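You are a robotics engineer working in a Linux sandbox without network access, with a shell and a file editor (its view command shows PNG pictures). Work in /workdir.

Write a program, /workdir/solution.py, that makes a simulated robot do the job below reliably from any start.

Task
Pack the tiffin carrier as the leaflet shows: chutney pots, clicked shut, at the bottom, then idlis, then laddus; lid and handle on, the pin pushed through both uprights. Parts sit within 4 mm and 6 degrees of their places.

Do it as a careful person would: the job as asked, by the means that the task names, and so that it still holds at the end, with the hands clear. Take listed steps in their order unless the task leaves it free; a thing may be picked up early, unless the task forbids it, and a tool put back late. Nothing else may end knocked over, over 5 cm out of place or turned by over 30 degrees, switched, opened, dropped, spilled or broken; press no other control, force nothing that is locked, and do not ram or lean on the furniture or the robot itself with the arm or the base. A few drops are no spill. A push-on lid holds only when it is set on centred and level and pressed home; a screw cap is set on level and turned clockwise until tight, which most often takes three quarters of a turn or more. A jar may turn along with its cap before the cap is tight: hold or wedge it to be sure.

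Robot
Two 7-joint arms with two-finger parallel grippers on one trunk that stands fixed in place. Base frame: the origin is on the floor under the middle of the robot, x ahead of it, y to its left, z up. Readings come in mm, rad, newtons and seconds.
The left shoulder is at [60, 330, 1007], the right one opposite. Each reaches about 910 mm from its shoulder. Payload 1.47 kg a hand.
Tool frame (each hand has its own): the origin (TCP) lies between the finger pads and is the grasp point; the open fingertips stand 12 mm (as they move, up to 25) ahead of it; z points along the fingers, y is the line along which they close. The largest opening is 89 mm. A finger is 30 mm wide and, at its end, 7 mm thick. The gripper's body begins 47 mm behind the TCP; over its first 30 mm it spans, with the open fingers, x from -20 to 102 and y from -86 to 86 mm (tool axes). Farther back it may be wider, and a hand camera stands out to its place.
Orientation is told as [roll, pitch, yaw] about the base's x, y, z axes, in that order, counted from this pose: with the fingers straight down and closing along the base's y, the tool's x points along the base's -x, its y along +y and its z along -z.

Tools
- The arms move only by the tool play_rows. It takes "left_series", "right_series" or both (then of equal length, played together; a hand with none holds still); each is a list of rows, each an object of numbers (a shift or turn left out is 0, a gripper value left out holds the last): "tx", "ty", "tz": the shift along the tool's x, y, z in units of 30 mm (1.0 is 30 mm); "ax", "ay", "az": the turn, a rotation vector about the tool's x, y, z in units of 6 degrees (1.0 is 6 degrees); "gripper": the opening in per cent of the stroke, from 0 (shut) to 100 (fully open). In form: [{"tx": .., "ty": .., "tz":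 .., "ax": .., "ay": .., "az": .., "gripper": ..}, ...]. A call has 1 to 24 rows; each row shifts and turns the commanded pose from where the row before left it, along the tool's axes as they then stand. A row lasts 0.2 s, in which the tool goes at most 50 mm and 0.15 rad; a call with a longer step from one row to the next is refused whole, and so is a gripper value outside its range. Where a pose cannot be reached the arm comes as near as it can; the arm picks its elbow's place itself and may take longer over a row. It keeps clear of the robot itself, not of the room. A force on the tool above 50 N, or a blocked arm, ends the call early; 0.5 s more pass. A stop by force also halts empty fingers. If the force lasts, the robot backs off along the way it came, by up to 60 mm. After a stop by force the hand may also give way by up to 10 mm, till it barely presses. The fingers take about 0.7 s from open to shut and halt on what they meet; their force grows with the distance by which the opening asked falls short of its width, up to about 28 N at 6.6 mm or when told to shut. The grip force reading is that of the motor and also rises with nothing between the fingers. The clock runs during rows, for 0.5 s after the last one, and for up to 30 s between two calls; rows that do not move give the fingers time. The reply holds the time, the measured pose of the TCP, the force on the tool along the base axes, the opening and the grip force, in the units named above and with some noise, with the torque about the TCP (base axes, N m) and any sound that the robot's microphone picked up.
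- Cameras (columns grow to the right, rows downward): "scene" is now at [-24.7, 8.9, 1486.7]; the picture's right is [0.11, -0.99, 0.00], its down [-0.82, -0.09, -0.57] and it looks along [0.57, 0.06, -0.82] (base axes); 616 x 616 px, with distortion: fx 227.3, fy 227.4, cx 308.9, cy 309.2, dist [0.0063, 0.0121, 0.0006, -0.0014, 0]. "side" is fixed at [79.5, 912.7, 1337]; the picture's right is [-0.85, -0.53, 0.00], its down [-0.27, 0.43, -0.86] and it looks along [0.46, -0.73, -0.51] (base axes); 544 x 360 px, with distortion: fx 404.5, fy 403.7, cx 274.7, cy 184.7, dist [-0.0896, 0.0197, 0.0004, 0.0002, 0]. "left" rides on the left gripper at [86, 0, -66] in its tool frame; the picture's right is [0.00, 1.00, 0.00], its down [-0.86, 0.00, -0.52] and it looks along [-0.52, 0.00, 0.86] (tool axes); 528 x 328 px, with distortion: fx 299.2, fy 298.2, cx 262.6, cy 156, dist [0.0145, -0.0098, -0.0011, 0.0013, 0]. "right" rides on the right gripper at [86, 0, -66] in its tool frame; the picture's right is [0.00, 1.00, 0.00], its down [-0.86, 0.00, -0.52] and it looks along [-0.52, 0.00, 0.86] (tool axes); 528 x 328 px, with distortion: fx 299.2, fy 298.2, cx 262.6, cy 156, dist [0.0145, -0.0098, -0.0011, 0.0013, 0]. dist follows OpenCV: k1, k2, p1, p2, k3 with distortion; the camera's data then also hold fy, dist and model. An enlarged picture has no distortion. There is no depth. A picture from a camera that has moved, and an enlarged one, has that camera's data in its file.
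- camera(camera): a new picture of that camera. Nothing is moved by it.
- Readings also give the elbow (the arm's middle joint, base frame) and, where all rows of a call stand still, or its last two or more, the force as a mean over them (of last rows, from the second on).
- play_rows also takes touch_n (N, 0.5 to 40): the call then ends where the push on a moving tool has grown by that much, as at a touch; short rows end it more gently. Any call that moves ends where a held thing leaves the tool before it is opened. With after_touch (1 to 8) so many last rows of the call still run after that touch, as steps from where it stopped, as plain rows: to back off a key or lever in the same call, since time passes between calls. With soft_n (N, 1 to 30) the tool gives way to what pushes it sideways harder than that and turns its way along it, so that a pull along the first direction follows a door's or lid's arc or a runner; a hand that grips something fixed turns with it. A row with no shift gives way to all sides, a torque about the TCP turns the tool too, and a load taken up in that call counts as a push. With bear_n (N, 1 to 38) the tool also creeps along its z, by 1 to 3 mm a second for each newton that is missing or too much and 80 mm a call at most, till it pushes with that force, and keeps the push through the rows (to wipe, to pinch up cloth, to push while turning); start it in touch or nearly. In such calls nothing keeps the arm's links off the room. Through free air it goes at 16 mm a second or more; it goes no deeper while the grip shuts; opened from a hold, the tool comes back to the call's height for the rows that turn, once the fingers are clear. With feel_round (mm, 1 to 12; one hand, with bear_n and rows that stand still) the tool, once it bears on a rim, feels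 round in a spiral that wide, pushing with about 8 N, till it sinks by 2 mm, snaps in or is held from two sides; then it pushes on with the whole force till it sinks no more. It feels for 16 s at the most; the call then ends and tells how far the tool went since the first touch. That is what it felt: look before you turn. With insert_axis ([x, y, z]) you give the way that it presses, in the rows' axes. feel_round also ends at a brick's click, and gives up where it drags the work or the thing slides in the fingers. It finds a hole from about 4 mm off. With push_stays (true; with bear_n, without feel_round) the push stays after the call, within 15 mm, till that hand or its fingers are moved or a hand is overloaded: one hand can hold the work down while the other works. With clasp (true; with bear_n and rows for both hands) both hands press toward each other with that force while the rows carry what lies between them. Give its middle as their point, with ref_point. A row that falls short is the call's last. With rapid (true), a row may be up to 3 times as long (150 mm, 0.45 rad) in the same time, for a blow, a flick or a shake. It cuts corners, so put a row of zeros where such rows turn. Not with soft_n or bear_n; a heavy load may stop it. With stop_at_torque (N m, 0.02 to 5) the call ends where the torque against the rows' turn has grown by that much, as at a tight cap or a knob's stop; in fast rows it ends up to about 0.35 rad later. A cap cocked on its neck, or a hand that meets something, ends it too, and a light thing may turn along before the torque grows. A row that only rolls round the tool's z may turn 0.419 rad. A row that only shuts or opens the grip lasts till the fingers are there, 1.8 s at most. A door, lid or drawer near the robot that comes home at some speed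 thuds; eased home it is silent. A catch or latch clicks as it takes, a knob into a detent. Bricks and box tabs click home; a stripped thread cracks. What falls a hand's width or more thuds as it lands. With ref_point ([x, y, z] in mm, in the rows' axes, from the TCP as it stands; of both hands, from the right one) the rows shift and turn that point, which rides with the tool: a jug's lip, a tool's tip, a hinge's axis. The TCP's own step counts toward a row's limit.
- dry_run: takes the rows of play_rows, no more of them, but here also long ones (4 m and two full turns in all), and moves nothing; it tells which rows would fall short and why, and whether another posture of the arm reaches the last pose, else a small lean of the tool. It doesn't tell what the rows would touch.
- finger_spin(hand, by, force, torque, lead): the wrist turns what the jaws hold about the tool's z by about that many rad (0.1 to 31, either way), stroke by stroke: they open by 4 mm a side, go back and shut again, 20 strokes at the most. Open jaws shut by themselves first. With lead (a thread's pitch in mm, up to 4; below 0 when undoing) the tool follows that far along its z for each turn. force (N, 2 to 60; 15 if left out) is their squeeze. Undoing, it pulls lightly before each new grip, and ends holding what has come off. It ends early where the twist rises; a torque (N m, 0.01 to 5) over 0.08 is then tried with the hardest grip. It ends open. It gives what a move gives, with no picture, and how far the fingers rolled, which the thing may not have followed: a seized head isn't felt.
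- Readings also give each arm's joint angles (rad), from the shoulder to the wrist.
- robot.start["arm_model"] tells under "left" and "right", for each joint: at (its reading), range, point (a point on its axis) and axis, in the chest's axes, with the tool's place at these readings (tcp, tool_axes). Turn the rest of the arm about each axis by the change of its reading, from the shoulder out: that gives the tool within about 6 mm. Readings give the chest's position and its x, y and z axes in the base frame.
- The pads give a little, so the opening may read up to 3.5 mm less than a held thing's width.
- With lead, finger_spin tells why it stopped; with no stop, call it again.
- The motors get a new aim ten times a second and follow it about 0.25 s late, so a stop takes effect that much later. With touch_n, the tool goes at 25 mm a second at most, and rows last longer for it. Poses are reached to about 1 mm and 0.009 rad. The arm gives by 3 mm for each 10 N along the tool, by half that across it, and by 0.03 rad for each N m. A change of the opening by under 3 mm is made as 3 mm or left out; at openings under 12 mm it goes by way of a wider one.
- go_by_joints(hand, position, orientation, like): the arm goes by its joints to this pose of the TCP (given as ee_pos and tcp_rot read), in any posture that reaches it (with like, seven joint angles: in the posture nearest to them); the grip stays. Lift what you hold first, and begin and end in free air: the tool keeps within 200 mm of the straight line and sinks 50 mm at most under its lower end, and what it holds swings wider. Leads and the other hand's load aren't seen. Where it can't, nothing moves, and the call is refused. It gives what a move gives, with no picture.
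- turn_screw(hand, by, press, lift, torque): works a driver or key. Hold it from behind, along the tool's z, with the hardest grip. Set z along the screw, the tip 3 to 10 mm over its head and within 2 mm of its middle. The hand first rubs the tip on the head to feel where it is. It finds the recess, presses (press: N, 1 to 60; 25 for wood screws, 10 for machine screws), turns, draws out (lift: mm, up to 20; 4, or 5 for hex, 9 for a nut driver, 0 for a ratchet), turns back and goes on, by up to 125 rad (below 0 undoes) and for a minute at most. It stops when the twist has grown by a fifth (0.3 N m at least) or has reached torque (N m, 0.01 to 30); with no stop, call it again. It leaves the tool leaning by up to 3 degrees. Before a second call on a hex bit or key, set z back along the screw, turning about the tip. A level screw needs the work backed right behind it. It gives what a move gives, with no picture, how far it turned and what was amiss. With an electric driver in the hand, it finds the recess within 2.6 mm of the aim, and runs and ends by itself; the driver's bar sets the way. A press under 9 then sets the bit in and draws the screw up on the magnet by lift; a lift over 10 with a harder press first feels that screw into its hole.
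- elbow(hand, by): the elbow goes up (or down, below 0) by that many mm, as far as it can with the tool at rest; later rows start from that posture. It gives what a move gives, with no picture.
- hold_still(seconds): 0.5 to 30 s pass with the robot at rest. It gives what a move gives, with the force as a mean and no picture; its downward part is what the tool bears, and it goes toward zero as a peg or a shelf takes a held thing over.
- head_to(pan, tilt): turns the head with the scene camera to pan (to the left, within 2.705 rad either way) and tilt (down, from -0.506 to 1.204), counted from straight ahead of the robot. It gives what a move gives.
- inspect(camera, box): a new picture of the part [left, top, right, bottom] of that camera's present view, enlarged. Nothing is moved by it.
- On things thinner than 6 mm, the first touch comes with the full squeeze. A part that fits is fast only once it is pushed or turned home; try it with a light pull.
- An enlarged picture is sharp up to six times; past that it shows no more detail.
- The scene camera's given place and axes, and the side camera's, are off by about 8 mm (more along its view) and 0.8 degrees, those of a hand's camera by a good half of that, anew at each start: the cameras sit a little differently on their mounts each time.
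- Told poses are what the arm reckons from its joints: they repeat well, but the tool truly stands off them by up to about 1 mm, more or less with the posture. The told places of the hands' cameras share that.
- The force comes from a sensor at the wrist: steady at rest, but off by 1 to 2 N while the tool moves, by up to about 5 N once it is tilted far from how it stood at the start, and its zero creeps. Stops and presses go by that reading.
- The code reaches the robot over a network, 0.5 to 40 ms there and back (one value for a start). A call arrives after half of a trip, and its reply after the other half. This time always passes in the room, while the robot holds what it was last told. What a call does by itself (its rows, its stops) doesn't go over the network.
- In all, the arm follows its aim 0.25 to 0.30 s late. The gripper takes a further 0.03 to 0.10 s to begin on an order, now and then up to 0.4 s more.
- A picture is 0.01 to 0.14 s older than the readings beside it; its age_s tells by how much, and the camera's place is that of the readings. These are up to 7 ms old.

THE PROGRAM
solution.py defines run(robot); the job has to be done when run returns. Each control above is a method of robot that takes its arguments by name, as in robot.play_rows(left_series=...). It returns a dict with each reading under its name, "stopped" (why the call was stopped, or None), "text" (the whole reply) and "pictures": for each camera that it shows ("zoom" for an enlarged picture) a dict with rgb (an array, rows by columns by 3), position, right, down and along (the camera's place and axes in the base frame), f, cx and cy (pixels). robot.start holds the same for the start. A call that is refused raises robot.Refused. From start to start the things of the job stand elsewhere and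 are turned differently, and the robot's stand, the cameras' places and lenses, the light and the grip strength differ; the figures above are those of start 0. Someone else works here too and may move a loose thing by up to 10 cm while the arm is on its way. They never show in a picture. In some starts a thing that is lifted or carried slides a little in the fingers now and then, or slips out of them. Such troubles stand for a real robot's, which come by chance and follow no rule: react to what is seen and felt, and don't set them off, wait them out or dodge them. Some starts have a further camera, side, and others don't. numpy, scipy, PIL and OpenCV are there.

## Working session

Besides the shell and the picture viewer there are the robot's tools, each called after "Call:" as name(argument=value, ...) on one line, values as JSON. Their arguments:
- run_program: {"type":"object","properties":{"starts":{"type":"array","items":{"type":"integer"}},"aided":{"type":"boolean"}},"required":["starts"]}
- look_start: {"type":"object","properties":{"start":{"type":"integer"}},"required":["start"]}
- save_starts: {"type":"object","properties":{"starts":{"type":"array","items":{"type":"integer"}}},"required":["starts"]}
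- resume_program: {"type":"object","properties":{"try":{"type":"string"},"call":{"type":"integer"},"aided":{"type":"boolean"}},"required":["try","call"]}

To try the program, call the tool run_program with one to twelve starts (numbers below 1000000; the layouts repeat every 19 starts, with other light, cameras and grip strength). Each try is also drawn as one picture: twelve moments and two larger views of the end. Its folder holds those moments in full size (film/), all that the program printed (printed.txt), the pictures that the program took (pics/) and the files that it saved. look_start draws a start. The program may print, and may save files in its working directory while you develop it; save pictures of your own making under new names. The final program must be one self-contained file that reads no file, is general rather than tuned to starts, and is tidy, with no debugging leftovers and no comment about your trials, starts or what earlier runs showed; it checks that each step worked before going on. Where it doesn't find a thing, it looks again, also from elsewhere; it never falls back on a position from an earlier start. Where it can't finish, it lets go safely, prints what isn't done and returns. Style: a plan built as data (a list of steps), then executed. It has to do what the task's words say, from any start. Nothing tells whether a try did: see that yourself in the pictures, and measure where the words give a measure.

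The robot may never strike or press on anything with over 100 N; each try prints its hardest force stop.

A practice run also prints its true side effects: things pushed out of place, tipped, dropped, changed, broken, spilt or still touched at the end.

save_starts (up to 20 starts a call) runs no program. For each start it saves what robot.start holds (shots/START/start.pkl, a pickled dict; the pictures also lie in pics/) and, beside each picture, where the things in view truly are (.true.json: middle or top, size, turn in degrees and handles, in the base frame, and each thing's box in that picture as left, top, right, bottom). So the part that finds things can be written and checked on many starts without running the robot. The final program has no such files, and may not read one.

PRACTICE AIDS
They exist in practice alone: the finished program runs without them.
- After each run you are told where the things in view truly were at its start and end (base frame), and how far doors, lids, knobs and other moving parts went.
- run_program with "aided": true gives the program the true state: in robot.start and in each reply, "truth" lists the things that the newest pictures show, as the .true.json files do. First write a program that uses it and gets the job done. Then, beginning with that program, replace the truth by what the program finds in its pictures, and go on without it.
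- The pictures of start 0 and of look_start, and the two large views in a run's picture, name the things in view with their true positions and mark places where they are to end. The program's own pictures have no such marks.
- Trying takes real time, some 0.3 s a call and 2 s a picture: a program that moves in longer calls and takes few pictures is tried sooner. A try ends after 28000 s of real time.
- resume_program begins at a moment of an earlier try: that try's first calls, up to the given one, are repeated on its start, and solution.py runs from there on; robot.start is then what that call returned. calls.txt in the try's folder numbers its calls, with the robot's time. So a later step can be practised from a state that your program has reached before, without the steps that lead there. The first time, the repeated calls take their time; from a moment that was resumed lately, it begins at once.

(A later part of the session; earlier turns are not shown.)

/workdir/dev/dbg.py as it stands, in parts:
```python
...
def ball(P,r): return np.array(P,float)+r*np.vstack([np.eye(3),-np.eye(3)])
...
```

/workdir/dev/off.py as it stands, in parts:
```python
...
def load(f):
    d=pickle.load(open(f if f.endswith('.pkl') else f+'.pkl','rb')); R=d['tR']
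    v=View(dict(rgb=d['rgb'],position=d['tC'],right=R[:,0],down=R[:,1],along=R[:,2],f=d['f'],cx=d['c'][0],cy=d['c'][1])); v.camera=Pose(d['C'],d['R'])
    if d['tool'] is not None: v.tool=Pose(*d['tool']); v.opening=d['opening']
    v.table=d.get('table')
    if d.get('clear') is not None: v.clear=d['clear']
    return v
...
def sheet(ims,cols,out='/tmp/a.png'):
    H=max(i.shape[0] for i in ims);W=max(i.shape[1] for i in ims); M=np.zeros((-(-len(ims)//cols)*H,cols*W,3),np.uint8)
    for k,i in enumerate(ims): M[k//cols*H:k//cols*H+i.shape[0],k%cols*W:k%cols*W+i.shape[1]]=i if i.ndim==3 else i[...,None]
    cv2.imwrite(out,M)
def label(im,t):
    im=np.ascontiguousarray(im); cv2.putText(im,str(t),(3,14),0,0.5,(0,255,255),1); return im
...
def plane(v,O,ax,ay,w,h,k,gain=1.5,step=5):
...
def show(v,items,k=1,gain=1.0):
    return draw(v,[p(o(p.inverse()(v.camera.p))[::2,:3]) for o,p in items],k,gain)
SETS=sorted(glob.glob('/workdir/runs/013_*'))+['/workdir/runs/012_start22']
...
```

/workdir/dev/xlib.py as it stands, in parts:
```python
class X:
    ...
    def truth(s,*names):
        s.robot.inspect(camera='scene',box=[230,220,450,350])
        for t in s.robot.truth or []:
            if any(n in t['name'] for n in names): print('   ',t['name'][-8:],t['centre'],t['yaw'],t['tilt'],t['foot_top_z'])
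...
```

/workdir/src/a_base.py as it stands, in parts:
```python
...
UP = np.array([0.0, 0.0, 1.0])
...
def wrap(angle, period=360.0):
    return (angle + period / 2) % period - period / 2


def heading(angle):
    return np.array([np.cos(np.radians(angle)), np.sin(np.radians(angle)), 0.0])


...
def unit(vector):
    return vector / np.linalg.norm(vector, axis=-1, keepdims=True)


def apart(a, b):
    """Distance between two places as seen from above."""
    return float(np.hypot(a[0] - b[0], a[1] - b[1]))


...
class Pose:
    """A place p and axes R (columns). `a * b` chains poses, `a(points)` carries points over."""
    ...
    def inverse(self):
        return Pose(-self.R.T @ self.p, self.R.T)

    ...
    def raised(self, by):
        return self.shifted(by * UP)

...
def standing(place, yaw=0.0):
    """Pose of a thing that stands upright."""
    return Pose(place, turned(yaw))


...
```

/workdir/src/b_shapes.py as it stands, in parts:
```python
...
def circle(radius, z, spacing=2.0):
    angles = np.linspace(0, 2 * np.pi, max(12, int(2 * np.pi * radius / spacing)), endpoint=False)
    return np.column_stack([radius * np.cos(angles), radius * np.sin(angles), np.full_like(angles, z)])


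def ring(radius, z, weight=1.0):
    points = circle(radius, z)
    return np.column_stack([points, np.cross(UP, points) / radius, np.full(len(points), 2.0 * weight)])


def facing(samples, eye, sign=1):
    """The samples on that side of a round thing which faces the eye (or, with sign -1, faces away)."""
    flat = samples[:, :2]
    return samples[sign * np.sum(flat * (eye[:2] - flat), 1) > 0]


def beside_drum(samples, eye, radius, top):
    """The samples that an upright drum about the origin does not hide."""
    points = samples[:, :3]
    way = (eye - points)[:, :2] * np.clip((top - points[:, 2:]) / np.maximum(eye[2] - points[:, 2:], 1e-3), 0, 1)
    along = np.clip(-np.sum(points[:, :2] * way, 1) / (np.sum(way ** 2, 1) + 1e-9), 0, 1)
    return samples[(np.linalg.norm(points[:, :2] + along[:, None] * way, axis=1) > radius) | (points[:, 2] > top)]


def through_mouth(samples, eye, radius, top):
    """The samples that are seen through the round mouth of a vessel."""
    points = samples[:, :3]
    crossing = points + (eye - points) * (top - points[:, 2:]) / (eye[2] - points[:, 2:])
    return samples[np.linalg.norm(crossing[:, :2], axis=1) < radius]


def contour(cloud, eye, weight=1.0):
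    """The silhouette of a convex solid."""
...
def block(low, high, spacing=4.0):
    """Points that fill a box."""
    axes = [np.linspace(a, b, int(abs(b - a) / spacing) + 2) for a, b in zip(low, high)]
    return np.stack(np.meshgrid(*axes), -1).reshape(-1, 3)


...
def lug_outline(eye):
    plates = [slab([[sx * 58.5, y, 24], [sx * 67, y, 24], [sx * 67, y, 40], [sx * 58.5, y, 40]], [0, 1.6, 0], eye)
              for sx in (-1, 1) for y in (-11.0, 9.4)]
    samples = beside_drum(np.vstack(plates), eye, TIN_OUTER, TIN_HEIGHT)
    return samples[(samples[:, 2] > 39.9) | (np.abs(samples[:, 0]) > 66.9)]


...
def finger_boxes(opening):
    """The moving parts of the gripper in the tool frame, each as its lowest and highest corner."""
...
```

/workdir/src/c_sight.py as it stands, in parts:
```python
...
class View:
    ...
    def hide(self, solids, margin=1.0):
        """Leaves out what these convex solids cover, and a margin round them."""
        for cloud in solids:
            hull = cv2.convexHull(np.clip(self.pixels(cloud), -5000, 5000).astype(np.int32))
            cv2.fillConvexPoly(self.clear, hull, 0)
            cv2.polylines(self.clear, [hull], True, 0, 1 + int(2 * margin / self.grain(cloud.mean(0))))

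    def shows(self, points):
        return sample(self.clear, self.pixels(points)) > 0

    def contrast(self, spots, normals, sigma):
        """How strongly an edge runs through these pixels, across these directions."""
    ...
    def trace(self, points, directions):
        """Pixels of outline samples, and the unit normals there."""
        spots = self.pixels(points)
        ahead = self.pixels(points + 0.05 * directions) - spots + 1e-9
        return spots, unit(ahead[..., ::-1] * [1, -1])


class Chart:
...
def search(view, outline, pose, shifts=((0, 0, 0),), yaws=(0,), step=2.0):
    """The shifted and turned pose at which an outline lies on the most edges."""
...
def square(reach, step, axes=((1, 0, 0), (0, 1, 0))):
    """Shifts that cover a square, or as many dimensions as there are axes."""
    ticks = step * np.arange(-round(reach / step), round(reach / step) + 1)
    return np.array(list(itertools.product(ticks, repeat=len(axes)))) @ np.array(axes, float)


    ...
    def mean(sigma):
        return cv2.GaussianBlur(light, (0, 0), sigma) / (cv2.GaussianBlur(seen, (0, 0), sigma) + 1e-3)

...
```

View /tmp/a.png

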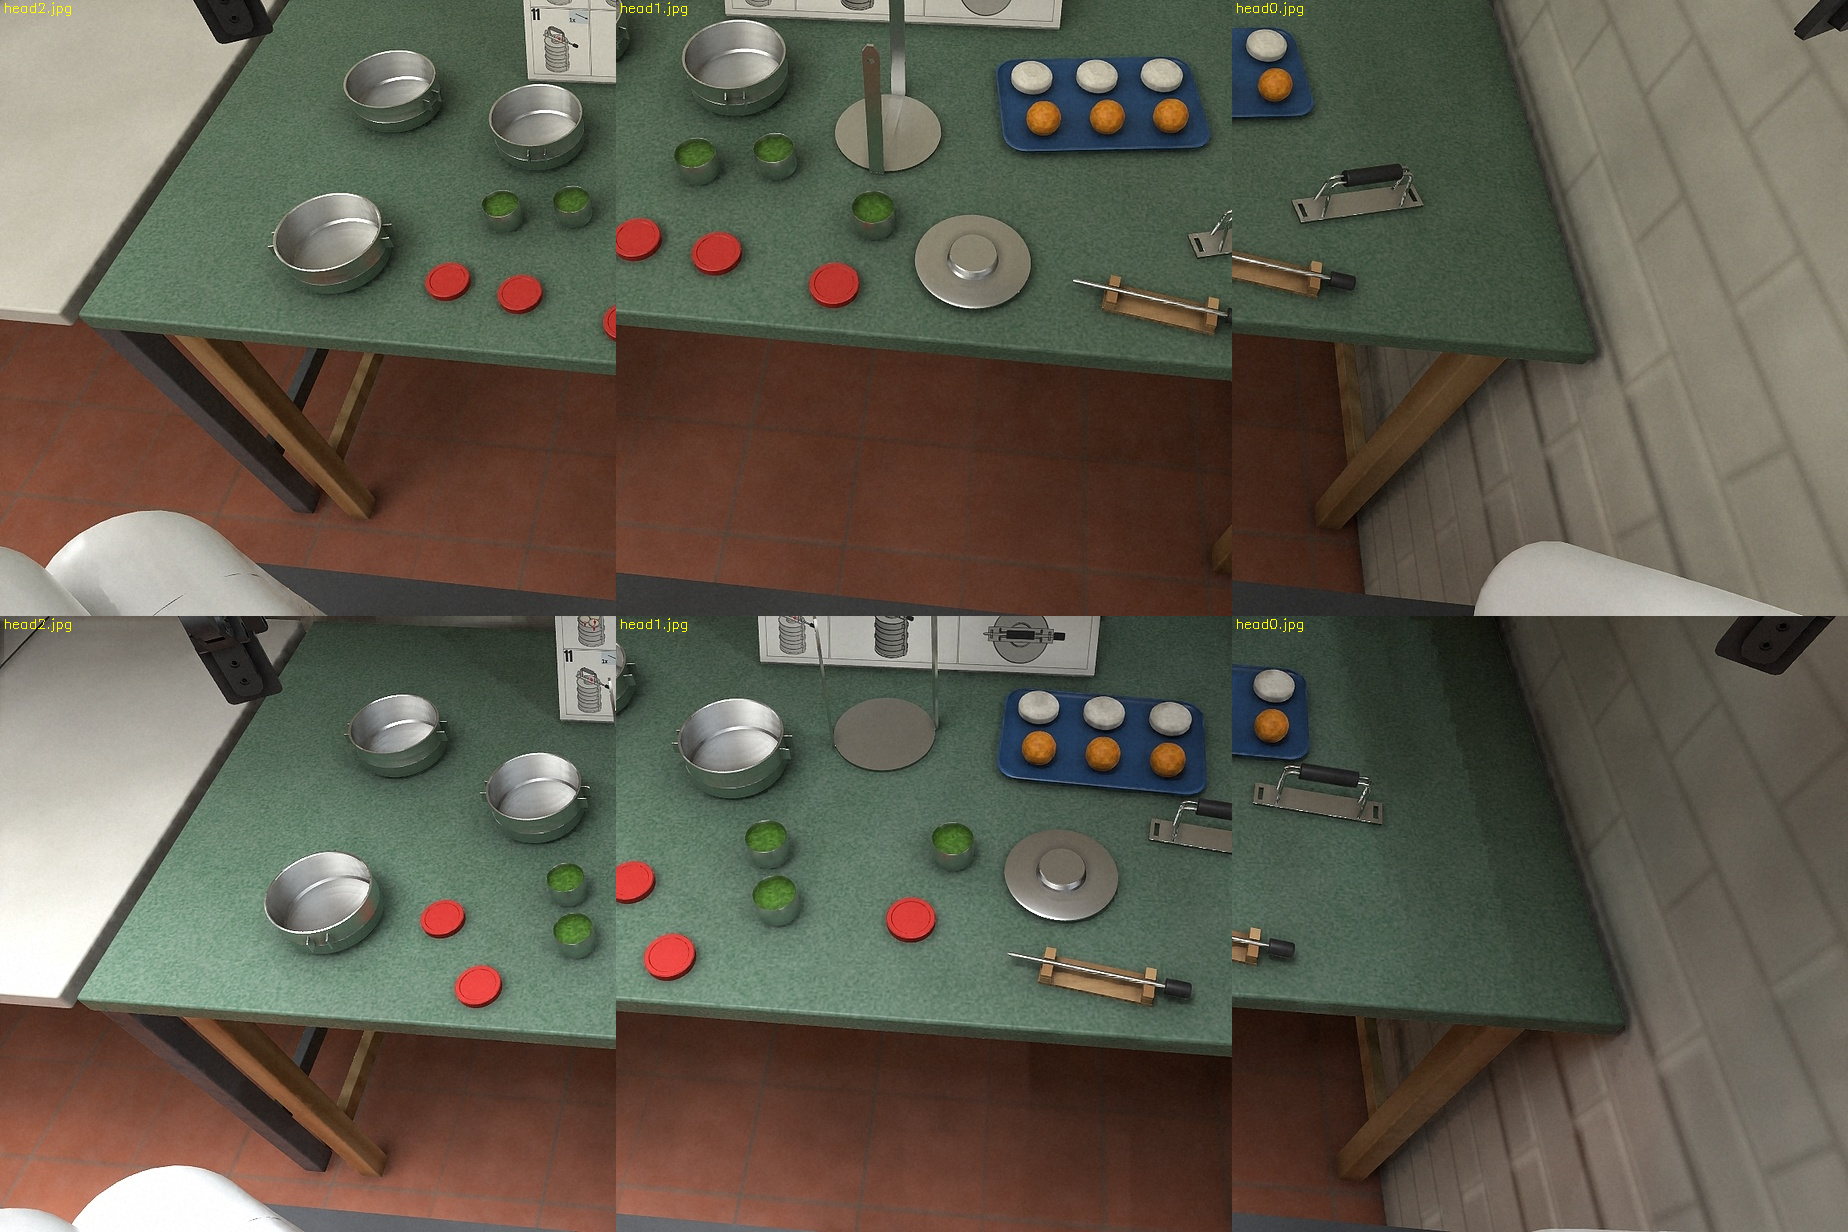

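```bash
cd /workdir && cat >> dev/off.py <<'E'
NAMES={'frame':'frame','tin':'tin','pot':'pot','idli':'idli','laddu':'laddu','lid':'lid','handle':'handle','pin':'pin'}
def truths(things):
    out=[]
    for t in things:
        k=[n for n in NAMES if n in t['name'].split()]
        if not k: continue
        k=k[0]; c=np.array([*t['centre'][:2],t['foot_top_z'][0]],float); y=t['yaw']
        if k=='pin': y=y-90; c[2]=t['centre'][2]
        out.append((k,standing(c,y)))
    return out
def calview(d,name,side,cal):
    v=load(f'{d}/{name}'); p,R,z,col=cal[d,side]; v.camera=v.told*Pose(p,R); v.table=col; return v
def hide_fingers(v):
    v.hide([v.tool(block(*b,100)) for b in finger_boxes(v.opening)])
E
cat > /tmp/t1.py <<'E'
exec(open('/workdir/dev/off.py').read())
cal=pickle.load(open('/tmp/cal.pkl','rb')); ims=[]
for name,side in (('tin','left'),('pot','left'),('frame','left'),('idli','right'),('lid','right'),('handle','right'),('pin','right')):
    for d in SETS:
        if not os.path.exists(f'{d}/{name}.pkl') or (d,side) not in cal: continue
        v=calview(d,name,side,cal); hide_fingers(v); T=truths(pickle.load(open(d+'/truth.pkl','rb')))
        t=min([p for k,p in T if k==name],key=lambda p:apart(p.p,[60,330 if side=='left' else -330]))
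        if name=='pin':
            t=min([standing(t.p-74.5*heading(t.yaw+a),t.yaw+a) for a in (0,90,180,270)],key=lambda p:p.p[1])
        o=OUTLINES[name]; s=search(v,o,t,square(6,1.5),(-3,0,3),1.5)
        p,sup,sh=fit([v],o,s,ON_TABLE); pz,supz,_=fit([v],o,p,(20,20,20,0,0,10))
        print(name,d[-2:],'err',p.p-t.p,round(wrap(p.yaw-t.yaw),1),'sup %.2f %.2f'%(sup,sh),'| z free',pz.p-t.p,'%.2f'%supz,'look',(v.camera.R[:,2]*10), 'tz',round(cal[d,side][2],1))
        if d in SETS[:3]: ims.append(label(show(v,[(o,p)]),name))
sheet(ims,4)
E
python3 /tmp/t1.py
```

```text
tin 20 err [ 0.5 -0.6  0. ] 0.1 sup 0.81 1.00 | z free [ 0.3 -0.6 -0.7] 0.82 look [-4.1 -0.  -9.1] tz 739.5
tin 23 err [-1.4 -0.4  0. ] 0.4 sup 0.60 0.84 | z free [-1.4 -0.6 -1.8] 0.73 look [-2.7 -4.2 -8.7] tz 738.5
tin 25 err [0.4 0.3 0. ] 0.5 sup 0.66 1.00 | z free [ 0.2  0.1 -1.5] 0.72 look [-4.   0.7 -9.1] tz 737.3
tin 27 err [-0.4  1.   0. ] -0.4 sup 0.77 1.00 | z free [-0.4  1.1 -0.9] 0.79 look [-0.9  4.2 -9. ] tz 739.5
tin 30 err [-0.1  0.3  0. ] 0.0 sup 0.68 0.90 | z free [-0.2  0.2 -1.3] 0.74 look [-1.9 -4.4 -8.8] tz 739.4
tin 32 err [ 0.5 -0.9  0. ] 0.3 sup 0.74 1.00 | z free [ 0.5 -1.  -0.9] 0.76 look [-0.1 -5.1 -8.6] tz 738.9
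tin 34 err [-1.4  0.2  0. ] -0.6 sup 0.69 0.80 | z free [-1.7  0.1 -2.1] 0.82 look [-2.7  2.8 -9.2] tz 738.9
tin 36 err [0.7 0.3 0. ] -0.1 sup 0.68 0.90 | z free [ 0.6  0.2 -1.2] 0.75 look [-2.2 -4.1 -8.8] tz 739.4
tin 22 err [0.1 0.3 0. ] 0.2 sup 0.74 1.00 | z free [ 0.   0.2 -1.2] 0.75 look [-4.8 -0.9 -8.8] tz 739.3
pot 20 err [ 1.1 -1.5  0. ] 1.9 sup 0.54 1.00 | z free [ 0.9 -2.9 -5.9] 0.67 look [-0.6 -4.9 -8.7] tz 739.5
pot 23 err [-1.4 -0.8  0. ] -4.8 sup 0.41 1.00 | z free [-3.  -2.  -7.9] 0.80 look [-3.5 -2.3 -9.1] tz 738.5
pot 25 err [ 0.5 -0.4  0. ] 1.0 sup 0.61 1.00 | z free [-1.8 -1.6 -6.1] 0.79 look [-3.5 -3.1 -8.8] tz 737.3
pot 27 err [ 0.1 -1.2  0. ] -1.9 sup 0.52 1.00 | z free [-0.9 -2.4 -4.8] 0.69 look [-2.8 -4.2 -8.6] tz 739.5
pot 30 err [ 0.9 -0.5  0. ] 0.8 sup 0.49 1.00 | z free [ 1.1 -2.4 -6.3] 0.67 look [ 1.3 -4.2 -9. ] tz 739.4
pot 32 err [ 1.6 -1.4  0. ] -0.1 sup 0.42 1.00 | z free [  1.9  -3.5 -10.6] 0.65 look [ 1.2 -3.6 -9.2] tz 738.9
pot 34 err [-0.8  0.   0. ] 3.4 sup 0.45 1.00 | z free [-2.5  0.6 -5.3] 0.67 look [-4.6  1.5 -8.8] tz 738.9
pot 36 err [ 0.5 -0.2  0. ] -0.1 sup 0.43 1.00 | z free [-1.8 -0.7 -8.2] 0.64 look [-4.2 -2.2 -8.8] tz 739.4
pot 22 err [ 1.  -0.7  0. ] 0.6 sup 0.63 1.00 | z free [-0.7 -2.3 -7.4] 0.77 look [-2.4 -3.1 -9.2] tz 739.3
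frame 20 err [-1.3 -0.2  0. ] -0.6 sup 0.69 1.00 | z free [-1.3 -0.2  0.4] 0.69 look [ 0.1  1.5 -9.9] tz 739.5
frame 25 err [ 0.7 -1.   0. ] 0.8 sup 0.64 1.00 | z free [ 0.6 -1.  -0.4] 0.67 look [-1.5 -0.1 -9.9] tz 737.3
frame 27 err [ 0.5 -0.4  0. ] 0.3 sup 0.79 1.00 | z free [ 0.5 -0.4 -0.3] 0.80 look [-1.5 -0.4 -9.9] tz 739.5
frame 32 err [1.2 0.3 0. ] 0.4 sup 0.72 1.00 | z free [ 1.2  0.3 -0.3] 0.72 look [-1.2  0.9 -9.9] tz 738.9
frame 34 err [-1.5  1.4  0. ] -0.4 sup 0.69 1.00 | z free [-1.4  1.5 -1.3] 0.73 look [ 0.   1.6 -9.9] tz 738.9
frame 36 err [0.7 0.9 0. ] -0.2 sup 0.70 1.00 | z free [0.7 0.9 0.2] 0.70 look [-0.5  1.4 -9.9] tz 739.4
frame 22 err [ 0.3 -0.5  0. ] 0.2 sup 0.64 1.00 | z free [ 0.3 -0.6 -0.5] 0.65 look [ 0.  -1.6 -9.9] tz 739.3
idli 23 err [-1.1 -0.2  0. ] 10.3 sup 0.63 1.00 | z free [-0.1  1.1  4.3] 0.96 look [-3.3 -3.5 -8.7] tz 738.9
idli 25 err [-0.7 -2.1  0. ] 7.3 sup 0.63 1.00 | z free [0.5 0.3 5.6] 0.84 look [-1.4 -4.8 -8.7] tz 738.0
idli 27 err [-1.3 -0.5  0. ] 7.2 sup 0.65 1.00 | z free [-0.   0.1  4.2] 0.95 look [-3.1 -1.8 -9.3] tz 738.1
idli 30 err [0.1 1.2 0. ] -9.9 sup 0.92 1.00 | z free [0.8 0.3 3.4] 0.98 look [-2.6  2.6 -9.3] tz 739.0
idli 32 err [-1.3 -1.6  0. ] 10.9 sup 0.65 1.00 | z free [-0.2 -0.5  4.1] 0.96 look [-2.5 -3.6 -9. ] tz 738.9
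idli 34 err [-1.  -0.4  0. ] 5.3 sup 0.66 1.00 | z free [ 0.3 -0.2  4.1] 0.93 look [-3.9 -0.9 -9.1] tz 739.7
idli 36 err [-0.5 -1.1  0. ] 4.5 sup 0.65 1.00 | z free [ 0.2  2.8 10.3] 0.99 look [ 0.7 -4.8 -8.7] tz 738.7
idli 22 err [-1.1  0.6  0. ] -9.8 sup 0.96 1.00 | z free [-0.6  0.4  1.4] 0.96 look [-4.   1.6 -9. ] tz 739.1
lid 20 err [ 0.8 -1.1  0. ] 0.3 sup 0.87 1.00 | z free [ 0.8 -1.1 -0.1] 0.86 look [ 1.2 -4.7 -8.7] tz 739.1
lid 23 err [-0.5  0.3  0. ] -3.6 sup 0.82 1.00 | z free [-0.6  0.2  0.5] 0.81 look [ 0.7  4.4 -8.9] tz 738.9
lid 25 err [ 0.1 -1.3  0. ] -1.9 sup 0.59 1.00 | z free [-0.5 -1.3 -2.3] 0.81 look [-3.7  2.9 -8.8] tz 738.0
lid 27 err [ 0.7 -1.1  0. ] -2.6 sup 0.73 1.00 | z free [ 0.4 -1.2 -0.9] 0.76 look [-4.   1.9 -8.9] tz 738.1
lid 30 err [ 0.2 -0.1  0. ] -4.7 sup 0.89 1.00 | z free [ 0.5 -0.   1.4] 0.92 look [-4.1 -1.2 -9. ] tz 739.0
lid 32 err [-0.6 -1.2  0. ] -1.8 sup 0.86 1.00 | z free [-0.6 -0.9  1.4] 0.87 look [ 0.5 -3.7 -9.3] tz 738.9
lid 34 err [ 0.5 -1.1  0. ] -4.3 sup 0.89 1.00 | z free [ 0.7 -1.   1.1] 0.88 look [-2.9 -3.3 -9. ] tz 739.7
lid 36 err [0.3 0.7 0. ] -1.6 sup 0.87 1.00 | z free [0.6 0.6 1.3] 0.88 look [-4.8  0.3 -8.8] tz 738.7
lid 22 err [ 0.2 -0.4  0. ] 4.1 sup 0.66 1.00 | z free [ 0.1 -0.2 -1.3] 0.78 look [-1.7  4.4 -8.8] tz 739.1
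handle 20 err [-2.2  1.4  0. ] -1.0 sup 0.78 1.00 | z free [-2.3  1.6 -2.7] 0.84 look [-1.1  4.2 -9. ] tz 739.1
handle 25 err [-0.7 -1.7  0. ] 0.1 sup 0.82 1.00 | z free [-0.7 -1.8 -1. ] 0.83 look [-0.  -4.7 -8.8] tz 738.0
handle 27 err [ 0.6 -0.7  0. ] 0.4 sup 0.67 1.00 | z free [ 0.6 -0.7 -0.3] 0.67 look [ 0.6  4.7 -8.8] tz 738.1
handle 30 err [0.6 0.8 0. ] -0.2 sup 0.83 1.00 | z free [ 0.5  0.9 -1.2] 0.83 look [-2.5  3.7 -8.9] tz 739.0
handle 32 err [ 0.3 -1.3  0. ] 0.5 sup 0.82 1.00 | z free [ 0.2 -1.2 -0.9] 0.81 look [-5.   1.1 -8.6] tz 738.9
handle 36 err [1.4 0.  0. ] 0.5 sup 0.86 1.00 | z free [ 1.5  0.1 -0.5] 0.85 look [ 0.2  3.9 -9.2] tz 738.7
handle 22 err [-0.7  0.2  0. ] 0.5 sup 0.78 1.00 | z free [-0.8  0.2 -1. ] 0.81 look [-4.1  0.2 -9.1] tz 739.1
pin 20 err [2.5 1.2 0. ] 1.7 sup 0.39 1.00 | z free [  2.2   0.8 -16.7] 0.71 look [ 0.9  4.1 -9.1] tz 739.1
pin 23 err [2.9 4.9 0. ] 2.4 sup 0.51 0.97 | z free [  6.4  -7.9 -17. ] 0.68 look [ 0.9 -4.3 -9. ] tz 738.9
pin 25 err [ 1.2 -0.9  0. ] 2.2 sup 0.40 0.86 | z free [  1.2  -0.4 -14.2] 0.46 look [-1.3  3.8 -9.2] tz 738.0
pin 27 err [ 4.  -3.1  0. ] 2.9 sup 0.32 0.87 | z free [  3.4  -1.2 -19.5] 0.43 look [ 0.8  4.5 -8.9] tz 738.1
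pin 30 err [4.6 0.9 0. ] 2.5 sup 0.49 1.00 | z free [  4.4 -10.8 -15.7] 0.72 look [-0.1 -3.7 -9.3] tz 739.0
pin 32 err [ 4.3 -2.5  0. ] 2.2 sup 0.50 1.00 | z free [  4.   -3.5 -17.8] 0.61 look [ 1.6  3.5 -9.2] tz 738.9
pin 34 err [ 5.  -0.8  0. ] 2.7 sup 0.48 0.94 | z free [  4.3  -2.1 -19.8] 0.58 look [ 1.3  3.8 -9.2] tz 739.7
pin 36 err [ 3.7 -2.9  0. ] 2.5 sup 0.44 0.86 | z free [  4.   -1.7 -16.8] 0.69 look [ 1.1  4.3 -8.9] tz 738.7
pin 22 err [ 4.8 -0.3  0. ] 3.6 sup 0.44 1.00 | z free [  4.7  -0.8 -18.3] 0.58 look [ 0.2  4.1 -9.1] tz 739.1
```

View /tmp/a.png

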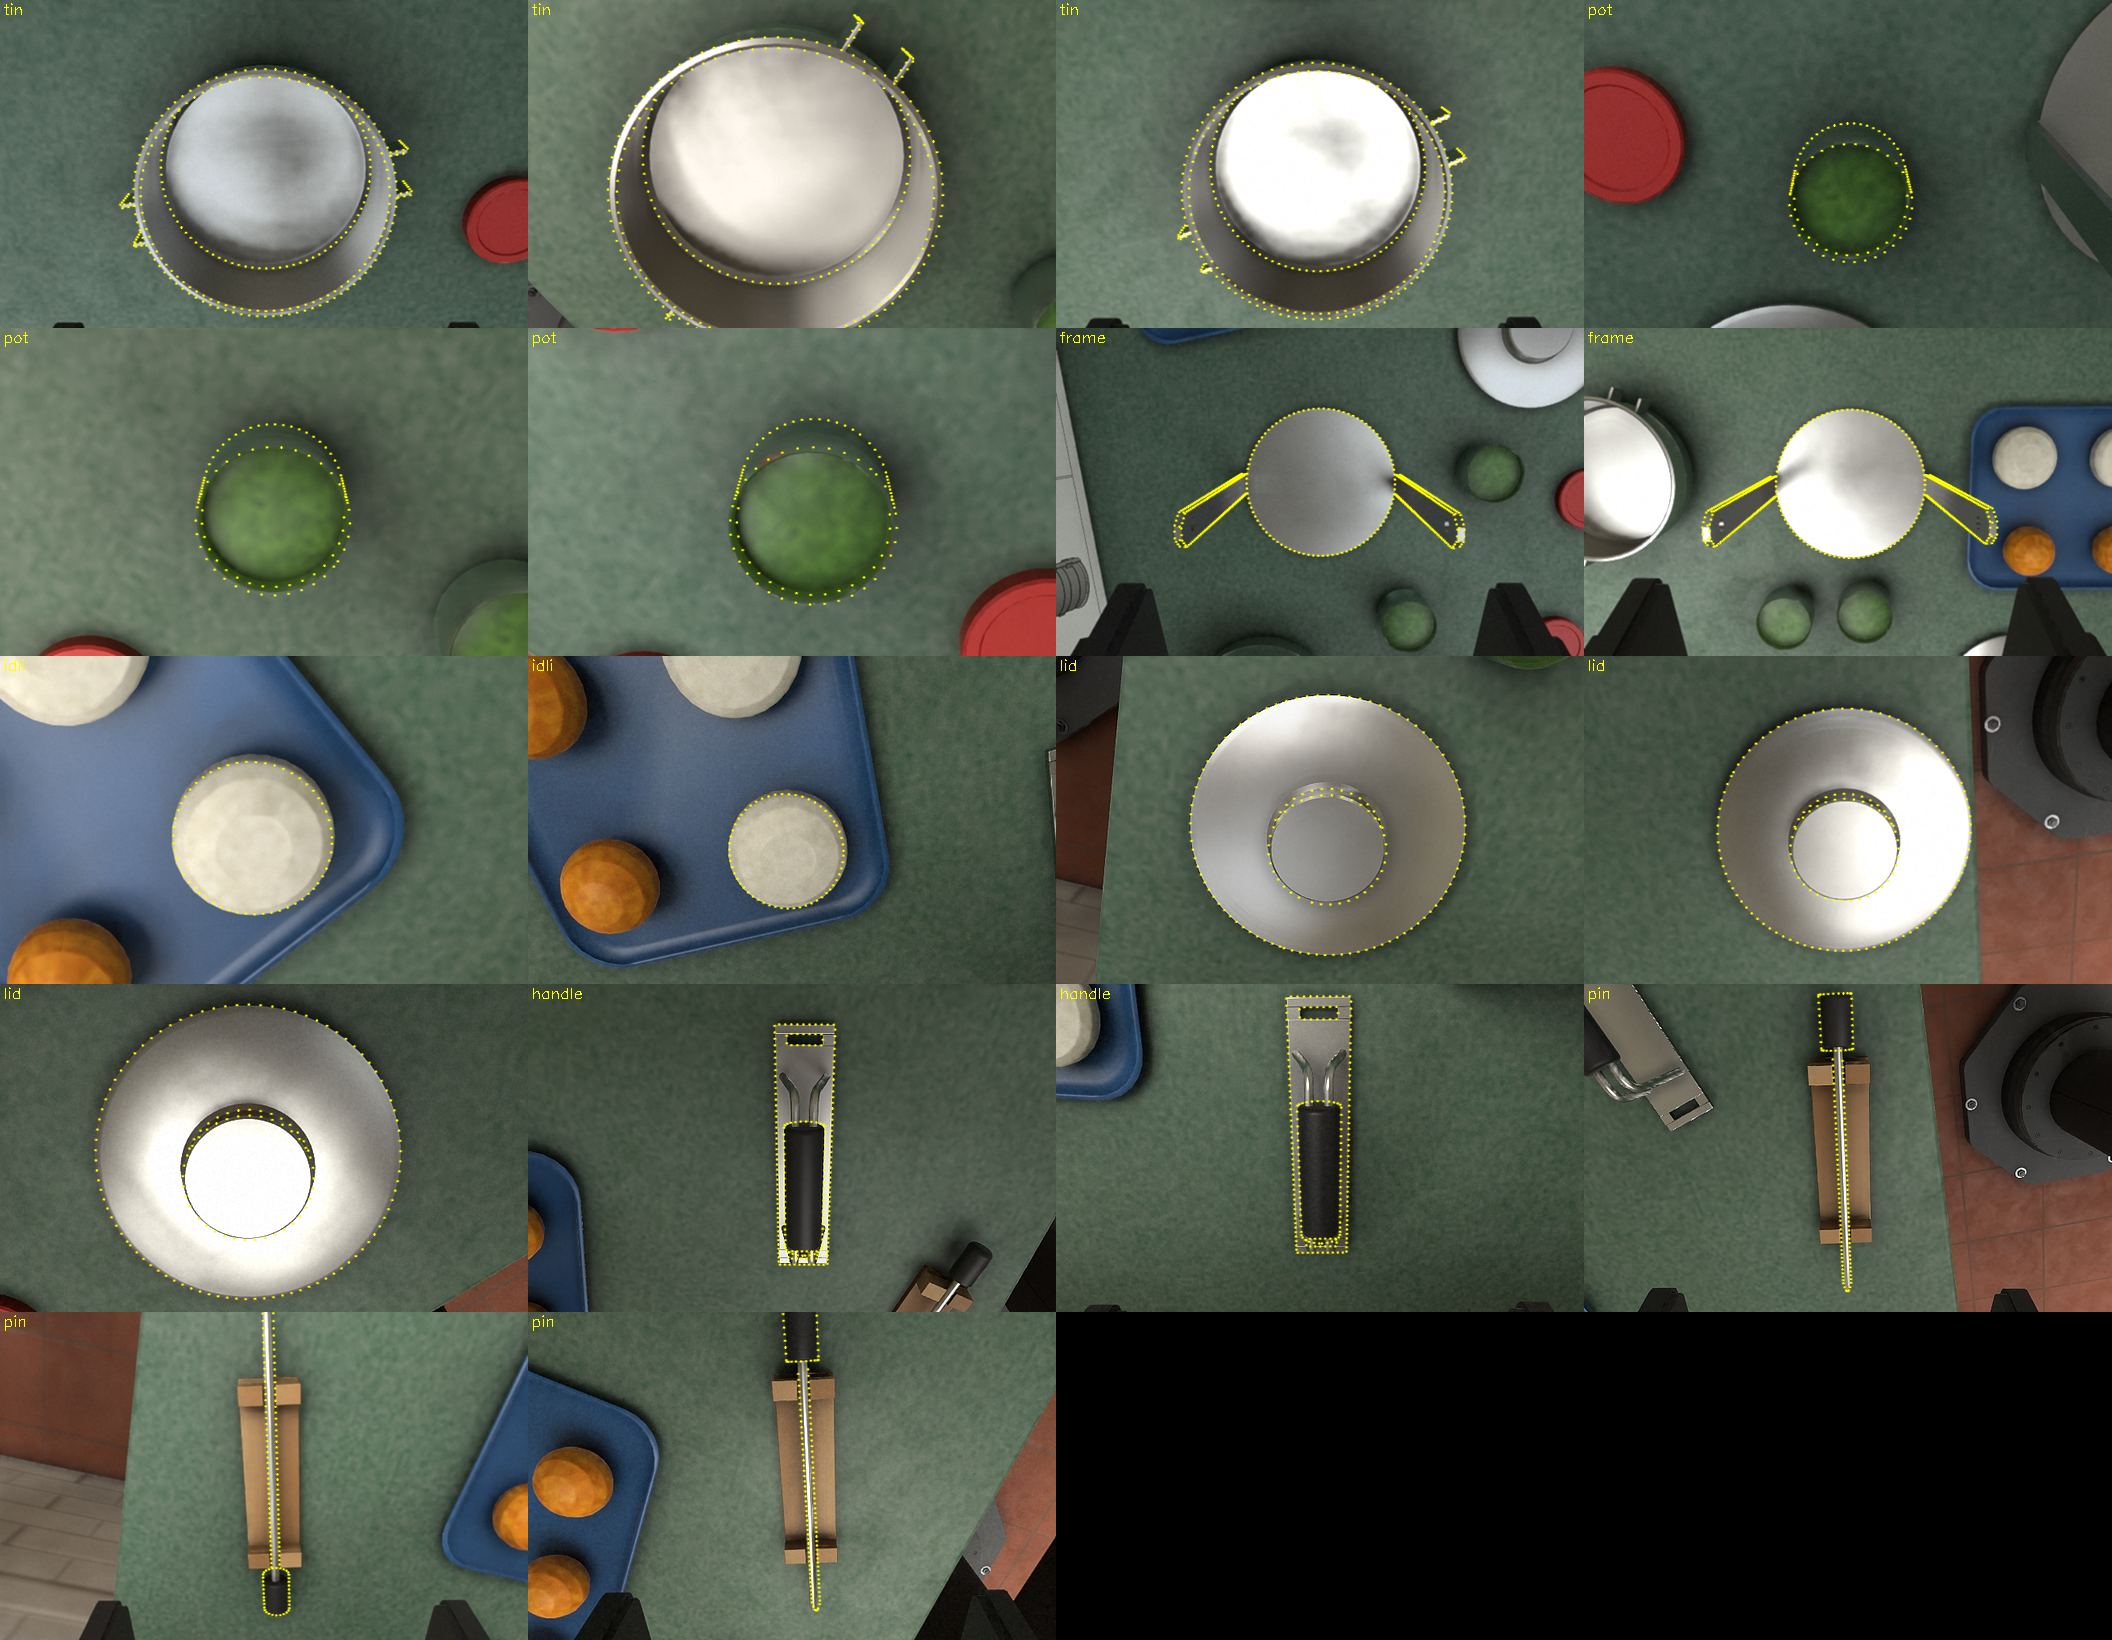

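```bash
cd /workdir && cat > /tmp/t2.py <<'E'
exec(open('/workdir/dev/off.py').read())
cal=pickle.load(open('/tmp/cal.pkl','rb')); ims=[]
for name,side in (('pot','left'),('pin','right')):
    for d in SETS[:4]:
        v=calview(d,name,side,cal); T=truths(pickle.load(open(d+'/truth.pkl','rb')))
        t=min([p for k,p in T if k==name],key=lambda p:apart(p.p,[60,330 if side=='left' else -330]))
        if name=='pot':
            a=unit((v.camera.p-t.p)*[1,1,0]); ims.append(plane(v,t.p+[0,0,30],a,np.cross(a,UP),(-30,40),(-30,30),6,gain=2.0))
        else:
            t=min([standing(t.p-74.5*heading(t.yaw+a),t.yaw+a) for a in (0,90,180,270)],key=lambda p:p.p[1])
            ims.append(plane(v,t.p,t.R[:,0],-t.R[:,1],(-25,45),(-30,30),6,gain=2.0)); ims.append(plane(v,t.p,t.R[:,0],-t.R[:,1],(110,180),(-30,30),6,gain=1.3))
sheet(ims,4)
E
python3 /tmp/t2.py
```

```text
(no output)
```

View /tmp/a.png

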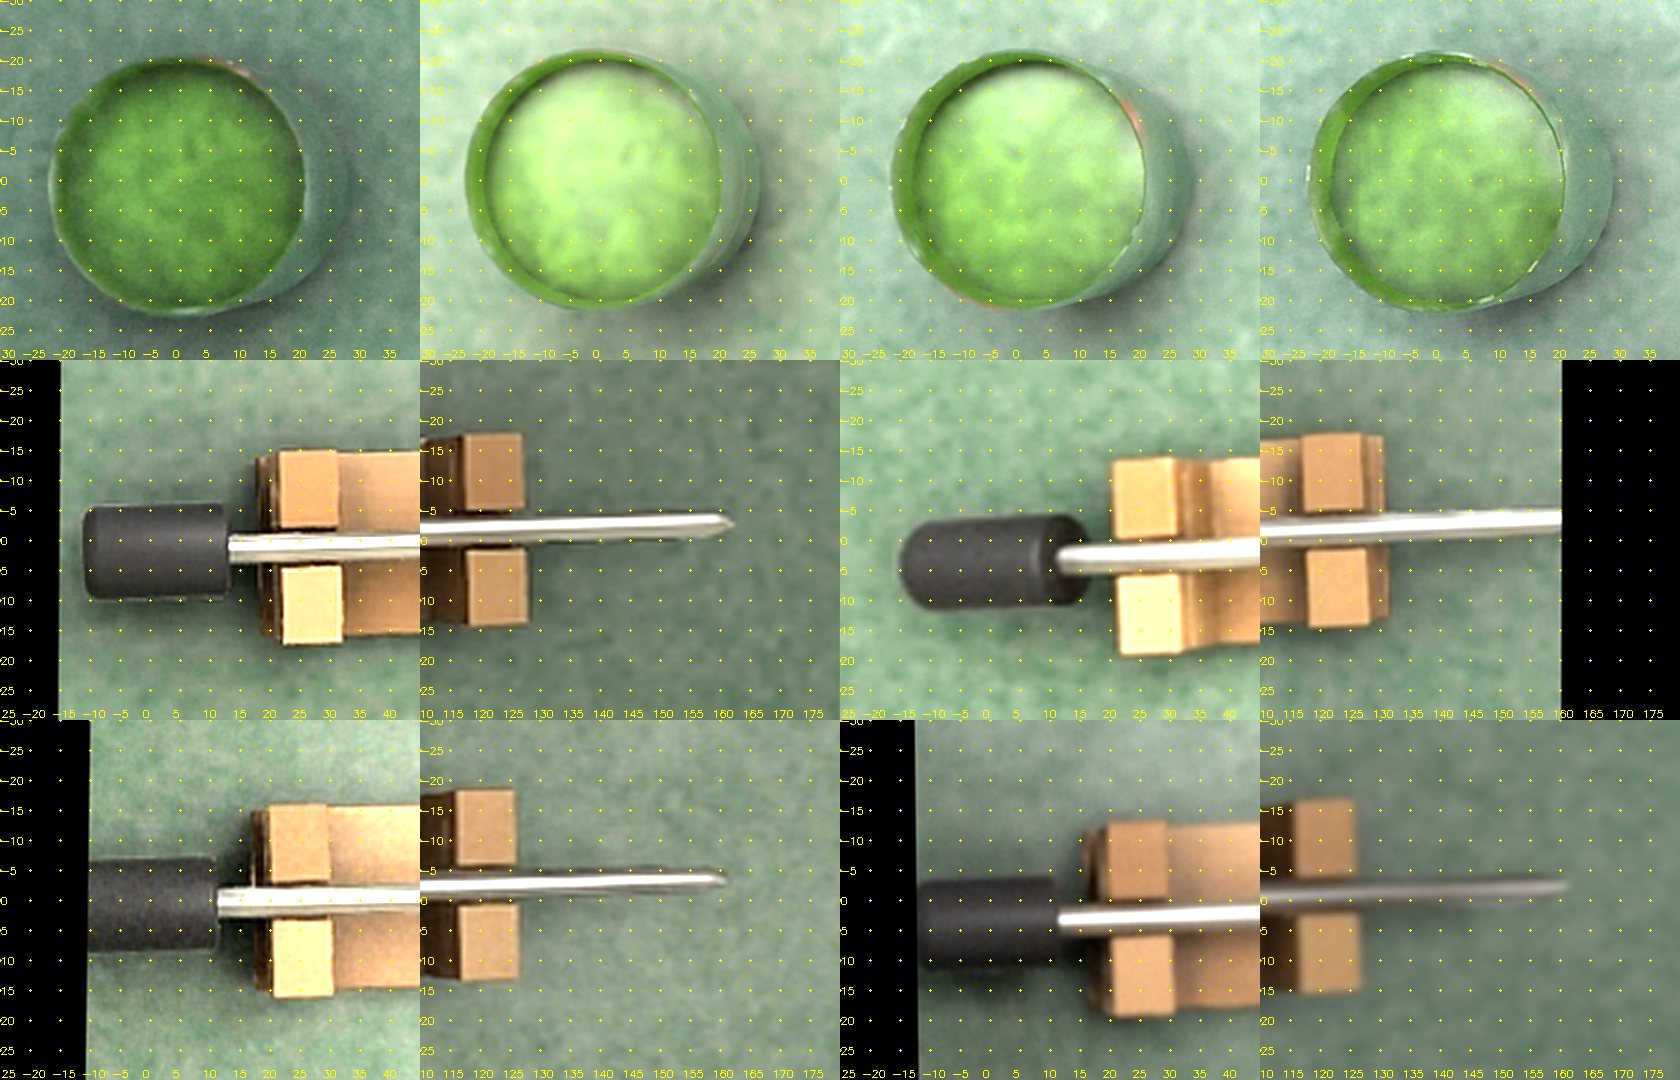

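```bash
cd /workdir && cat > /tmp/t3.py <<'E'
exec(open('/workdir/dev/off.py').read())
cal=pickle.load(open('/tmp/cal.pkl','rb'))
def data(name,side,kind=None):
    out=[]
    for d in SETS:
        if not os.path.exists(f'{d}/{name}.pkl'): continue
        v=calview(d,name,side,cal); hide_fingers(v); T=truths(pickle.load(open(d+'/truth.pkl','rb')))
        for k,t in T:
            t=t.raised(-0.9)
            if k==(kind or name) and v.shows(ball(t.p+[0,0,10],20)).all(): out.append((v,t))
    return out
def score(D,o,fr):
    s=0
    for v,t in D:
        p,_,_=fit([v],o,t,fr,reach=2.0); S=o(p.inverse()(v.camera.p)); S=S[v.shows(p(S[:,:3]))]
        a,n=v.trace(p(S[:,:3]),S[:,3:6]@p.R.T); s+=np.tanh(v.contrast(a,n,1.0)/8)@S[:,6]/S[:,6].sum()
    return s/len(D)
def opt(name,D,mk,x,steps,fr=UNTURNED):
    x=np.array(x,float); best=score(D,mk(*x),fr); b0=best
    for it in range(5):
        ch=False
        for i,s in enumerate(steps):
            for sg in (1,-1):
                y=x.copy(); y[i]+=sg*s; sc=score(D,mk(*y),fr)
                if sc>best: best,x,ch=sc,y,True; break
        if not ch: break
    e=np.array([fit([v],mk(*x),t,fr,reach=2.0)[0].p-t.p for v,t in D])
    print(name,len(D),np.round(x,2).tolist(),round(b0,3),round(best,3),'rms',e.std(0),e.mean(0),flush=True)
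def pot(r,rf,rc,zc):
    cl=np.vstack([circle(rf,0),circle(r,30)])
    def o(e):
        w=contour(cl,e,.5); return np.vstack([ring(r,30),w[w[:,2]<29.9],through_mouth(ring(rc,zc,.7),e,20.5,30)])
    return o
opt('pot',data('pot','left'),pot,[21.3,18,19.8,23.5],[.2,.5,.3,1])
def food(a,b,c,f):
    cl=bun(np.array([a,b,c]),f); return lambda e: contour(cl,e)
opt('idli',data('idli','right'),food,[24,23.2,11,.45],[.2,.2,.4,.07],(20,20,0,0,0,0))
opt('laddu',data('idli','right','laddu'),food,[19,18,17,.9],[.2,.2,.4,.07],(20,20,0,0,0,0))
def lid(R,z,r,zk):
    return lambda e: np.vstack([beside_drum(ring(R,z),e,24,19),ring(r,19),facing(ring(24,zk,.5),e)])
opt('lid',data('lid','right'),lid,[58.5,6,23.5,9],[.2,1,.3,1])
def tin(R,r,rf): return lambda e: np.vstack([ring(R,48),ring(r,48,.5),through_mouth(ring(rf,4,.2),e,55.7,48),lug_outline(e)])
opt('tin',data('tin','left'),tin,[58.6,55.7,54],[.2,.3,.5],ON_TABLE)
E
time python3 /tmp/t3.py
```

```text
pot 9 [21.5, 15.5, 19.8, 22.5] 0.528 0.562 rms [0.8 0.5 0. ] [ 0.  -0.6  0. ]
idli 10 [24.0, 24.0, 12.2, 0.38] 0.74 0.887 rms [0.4 0.6 0. ] [ 0.1 -0.3  0. ]
laddu 2 [19.2, 19.0, 17.8, 0.76] 0.685 0.927 rms [0.  0.6 0. ] [ 0.7 -0.6  0. ]
lid 9 [58.7, 6.0, 22.9, 10.0] 0.806 0.857 rms [0.5 0.8 0. ] [ 0.1 -0.6  0. ]
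tin 9 [58.6, 55.7, 53.0] 0.732 0.751 rms [0.7 0.6 0. ] [-0.1  0.   0. ]
real	0m24.782s
user	0m24.691s
sys	0m0.208s
```

```bash
cd /workdir && cat dev/x7.py dev/x8.py; tail -32 runs/011_start0/printed.txt | cut -c1-220; ls runs/010_start0 runs/009_start0 | tr '\n' ' '
```

```text
def run(robot):
    x=X(robot); L,R=x.L,x.R
    R.go(R.aim.raised(70)); R.go(tool_pose([400,-340,1240],90))
    T=np.array([532,516,740.]); F=np.array([632,66,740.])
    x.over(L,tool_pose([420,450,0],103))
    for w in (80,40,0):
        L.grip(w); x.pic(L,f'fin{w}',[114,140,414,328])
    x.over(L,tool_pose(T,103),h=900,opening=78)
    x.down(L,tool_pose(T+[0,0,6+tip_ahead(78)],103),slow=48,n=3,t='probe78'); print('tip z',L.pose.p[2]-tip_ahead(78)-740)
    g=tool_pose(T+57.3*heading(193)+[0,0,48],103)
    x.over(L,g,h=900,opening=30); x.down(L,g,slow=30); L.grip(0); x.rep(L,'tin')
    p=tool_pose(F+57.3*heading(176)+[0,0,52],86)
    x.over(L,p); x.pic(L,'tin_hover')
    x.down(L,p.raised(115),slow=70,n=3,t='tips'); x.down(L,p.raised(-3),slow=15,n=4,t='seat')
    L.grip(22); x.rep(L,'rel'); x.over(L,p); x.truth('frame','tin')
    for P,az,lean in (([498,87],-4,0),([536,184],116,7),([510,304],236,7)):
        yaw=az+180; h=30-16+tip_ahead(44)
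        off=tool_pose([0,0,0],yaw,lean)([0,0,-(h-22)])-2*heading(az)+[0,0,22]
        g=tool_pose(np.array([*P,740])+off,yaw,lean)
        x.over(L,g,opening=62); x.down(L,g,slow=25); L.grip(0); x.rep(L,'pot')
        p=tool_pose(F+29.6*heading(az)+[0,0,6]+off,yaw,lean)
        x.over(L,p); x.pic(L,f'pot_hover{az}')
        x.down(L,p.raised(-3),slow=50,n=4,t='seat'); L.grip(L.width+5); x.rep(L,'rel'); x.over(L,p)
    x.truth('frame','pot')
    for P,az,lean in (([444.3,176.4],-4,0),([372.1,297.8],116,7)):
        yaw=az+180; h=1+16*np.sin(np.radians(lean))+tip_ahead(49)
        off=tool_pose([0,0,0],yaw,lean)([0,0,-(h-4)])-2*heading(az)+[0,0,4]
        g=tool_pose(np.array([*P,740])+off,yaw,lean)
        x.over(L,g,opening=66); x.down(L,g,slow=15); L.grip(0); x.rep(L,'cap')
        p=tool_pose(F+29.6*heading(az)+[0,0,6+23.5]+off,yaw,lean)
        x.over(L,p); x.pic(L,f'cap_hover{az}')
        x.down(L,p.raised(-3),slow=30,n=4,t='seat')
        for k in range(7):
            st=L.line(L.aim.raised(-1.5)); x.rep(L,'press',st)
            if abs(L.reading('force')[2])>32: break
        L.go(L.pose); L.grip(L.width+5); x.rep(L,'rel'); x.over(L,p)
    x.over(L,tool_pose(F-[40,0,0],176,20)); x.pic(L,'done',[140,60,400,260]); x.truth('frame','pot')
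def run(robot):
    x=X(robot); L,R=x.L,x.R; F=np.array([633,67,740.])
    for n in (12,18,24,30,36):
        r=L.play([{}]*10,bear_n=n); x.rep(L,f'bear{n}',r['stopped']); print([l for l in r['text'].split('\n') if not l.startswith(('left_','right_','chest','head','t:'))])
    L.aim=L.pose; L.grip(L.width+5); x.over(L,L.aim)
    x.over(L,tool_pose(F-[40,0,0],176,20)); x.pic(L,'done',[180,110,340,210]);
    P=np.array([663.5,67,740]); g=tool_pose(P+[0,0,36+tip_ahead(0)],176); x.over(L,g,opening=0)
    x.down(L,g,slow=20,n=3)
    for n in (12,18,24,30,36):
        r=L.play([{}]*10,bear_n=n); x.rep(L,f'bear{n}',r['stopped']); print([l for l in r['text'].split('\n') if not l.startswith(('left_','right_','chest','head','t:'))])
    L.aim=L.pose; x.over(L,tool_pose(F-[40,0,0],176,20),opening=80); x.pic(L,'done2',[180,110,340,210]); x.truth('frame','pot')
    L.go(tool_pose([450,300,1100],270)); R.go(tool_pose([450,-150,1000],90),opening=48)
    L.go(viewpoint([450,-150,1100],300,270,-59)); v=View(x.robot.inspect(camera='left',box=[114,60,414,246])['pictures']['zoom'],Pose([4.4,-5.5,1.8])); v.tool=R.pose; dump('back',v)
['stopped', 't', "left joints allow a turn about the tool's z of", 'chest position', 'chest axes', 'head pan, tilt', 'stopped in row 8 (left hand)', 'truth', 'pictures', 'arm_model']
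bear12 1 [622.8  88.4 799.6] aim [-1.6  0.6  0.5] F [-2.7  0.9 11.6] w 49.9 27.9  
["left joints allow a turn about the tool's z of: [5.934, -1.047]"]
bear18 2 [623.5  88.3 797.6] aim [-2.3  0.7  2.5] F [-3.4  1.1 18.3] w 49.9 27.9  ['heard: snap']
["left joints allow a turn about the tool's z of: [5.934, -1.047]", 'heard: snap']
bear24 3 [624.   88.6 792.2] aim [-2.8  0.4  7.9] F [-4.1  0.1 22.4] w 49.9 27.6  
["left joints allow a turn about the tool's z of: [5.934, -1.047]"]
bear30 4 [625.   89.8 773.8] aim [-3.8 -0.8 26.3] F [-1.9 -0.8 24.7] w 49.2 26.2  
["left joints allow a turn about the tool's z of: [5.934, -1.047]"]
bear36 5 [625.7  90.  772.8] aim [-4.5 -1.  27.3] F [-7.8  1.5 36.4] w 49.2 25.8  
["left joints allow a turn about the tool's z of: [5.934, -1.047]"]
Traceback (most recent call last):
  File "solution.py", line 459, in run
    L.aim=L.pose; L.grip(L.width+5); x.over(L,L.aim)
                                     ~~~~~~^^^^^^^^^
  File "solution.py", line 446, in over
    a.go(Pose([*a.aim.p[:2],max(h,a.aim.p[2])],a.aim.R)); a.go(Pose([*g.p[:2],h],g.R),opening=opening); a.tuck()
    ~~~~^^^^^^^^^^^^^^^^^^^^^^^^^^^^^^^^^^^^^^^^^^^^^^^^
  File "solution.py", line 230, in go
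    raise Trouble(f"the {self.side} hand was stopped on its way: {stopped}")
<run_path>.Trouble: the left hand was stopped on its way: the arm fell short
runs/009_start0: calls.txt film film.png g_180_48.jpg g_180_48.pkl g_180_6.jpg g_180_6.pkl g_180_89.jpg g_180_89.pkl g_270_48.jpg g_270_48.pkl g_270_6.jpg g_270_6.pkl g_270_89.jpg g_270_89.pkl gz_180.jpg gz_180.pkl gz_270.jpg gz_270.pkl han1.jpg han1.pkl han2.jpg han2.pkl han3.jpg han3.pkl log.txt pics printed.txt solution.py  runs/010_start0: calls.txt cap_hover-4.jpg cap_hover-4.pkl cap_hover116.jpg cap_hover116.pkl film film.png fin0.jpg fin0.pkl fin40.jpg fin40.pkl fin80.jpg fin80.pkl log.txt pics pot_hover-4.jpg pot_hover-4.pkl pot_hover116.jpg pot_hover116.pkl pot_hover236.jpg pot_hover236.pkl printed.txt solution.py tin_hover.jpg tin_hover.pkl 
```

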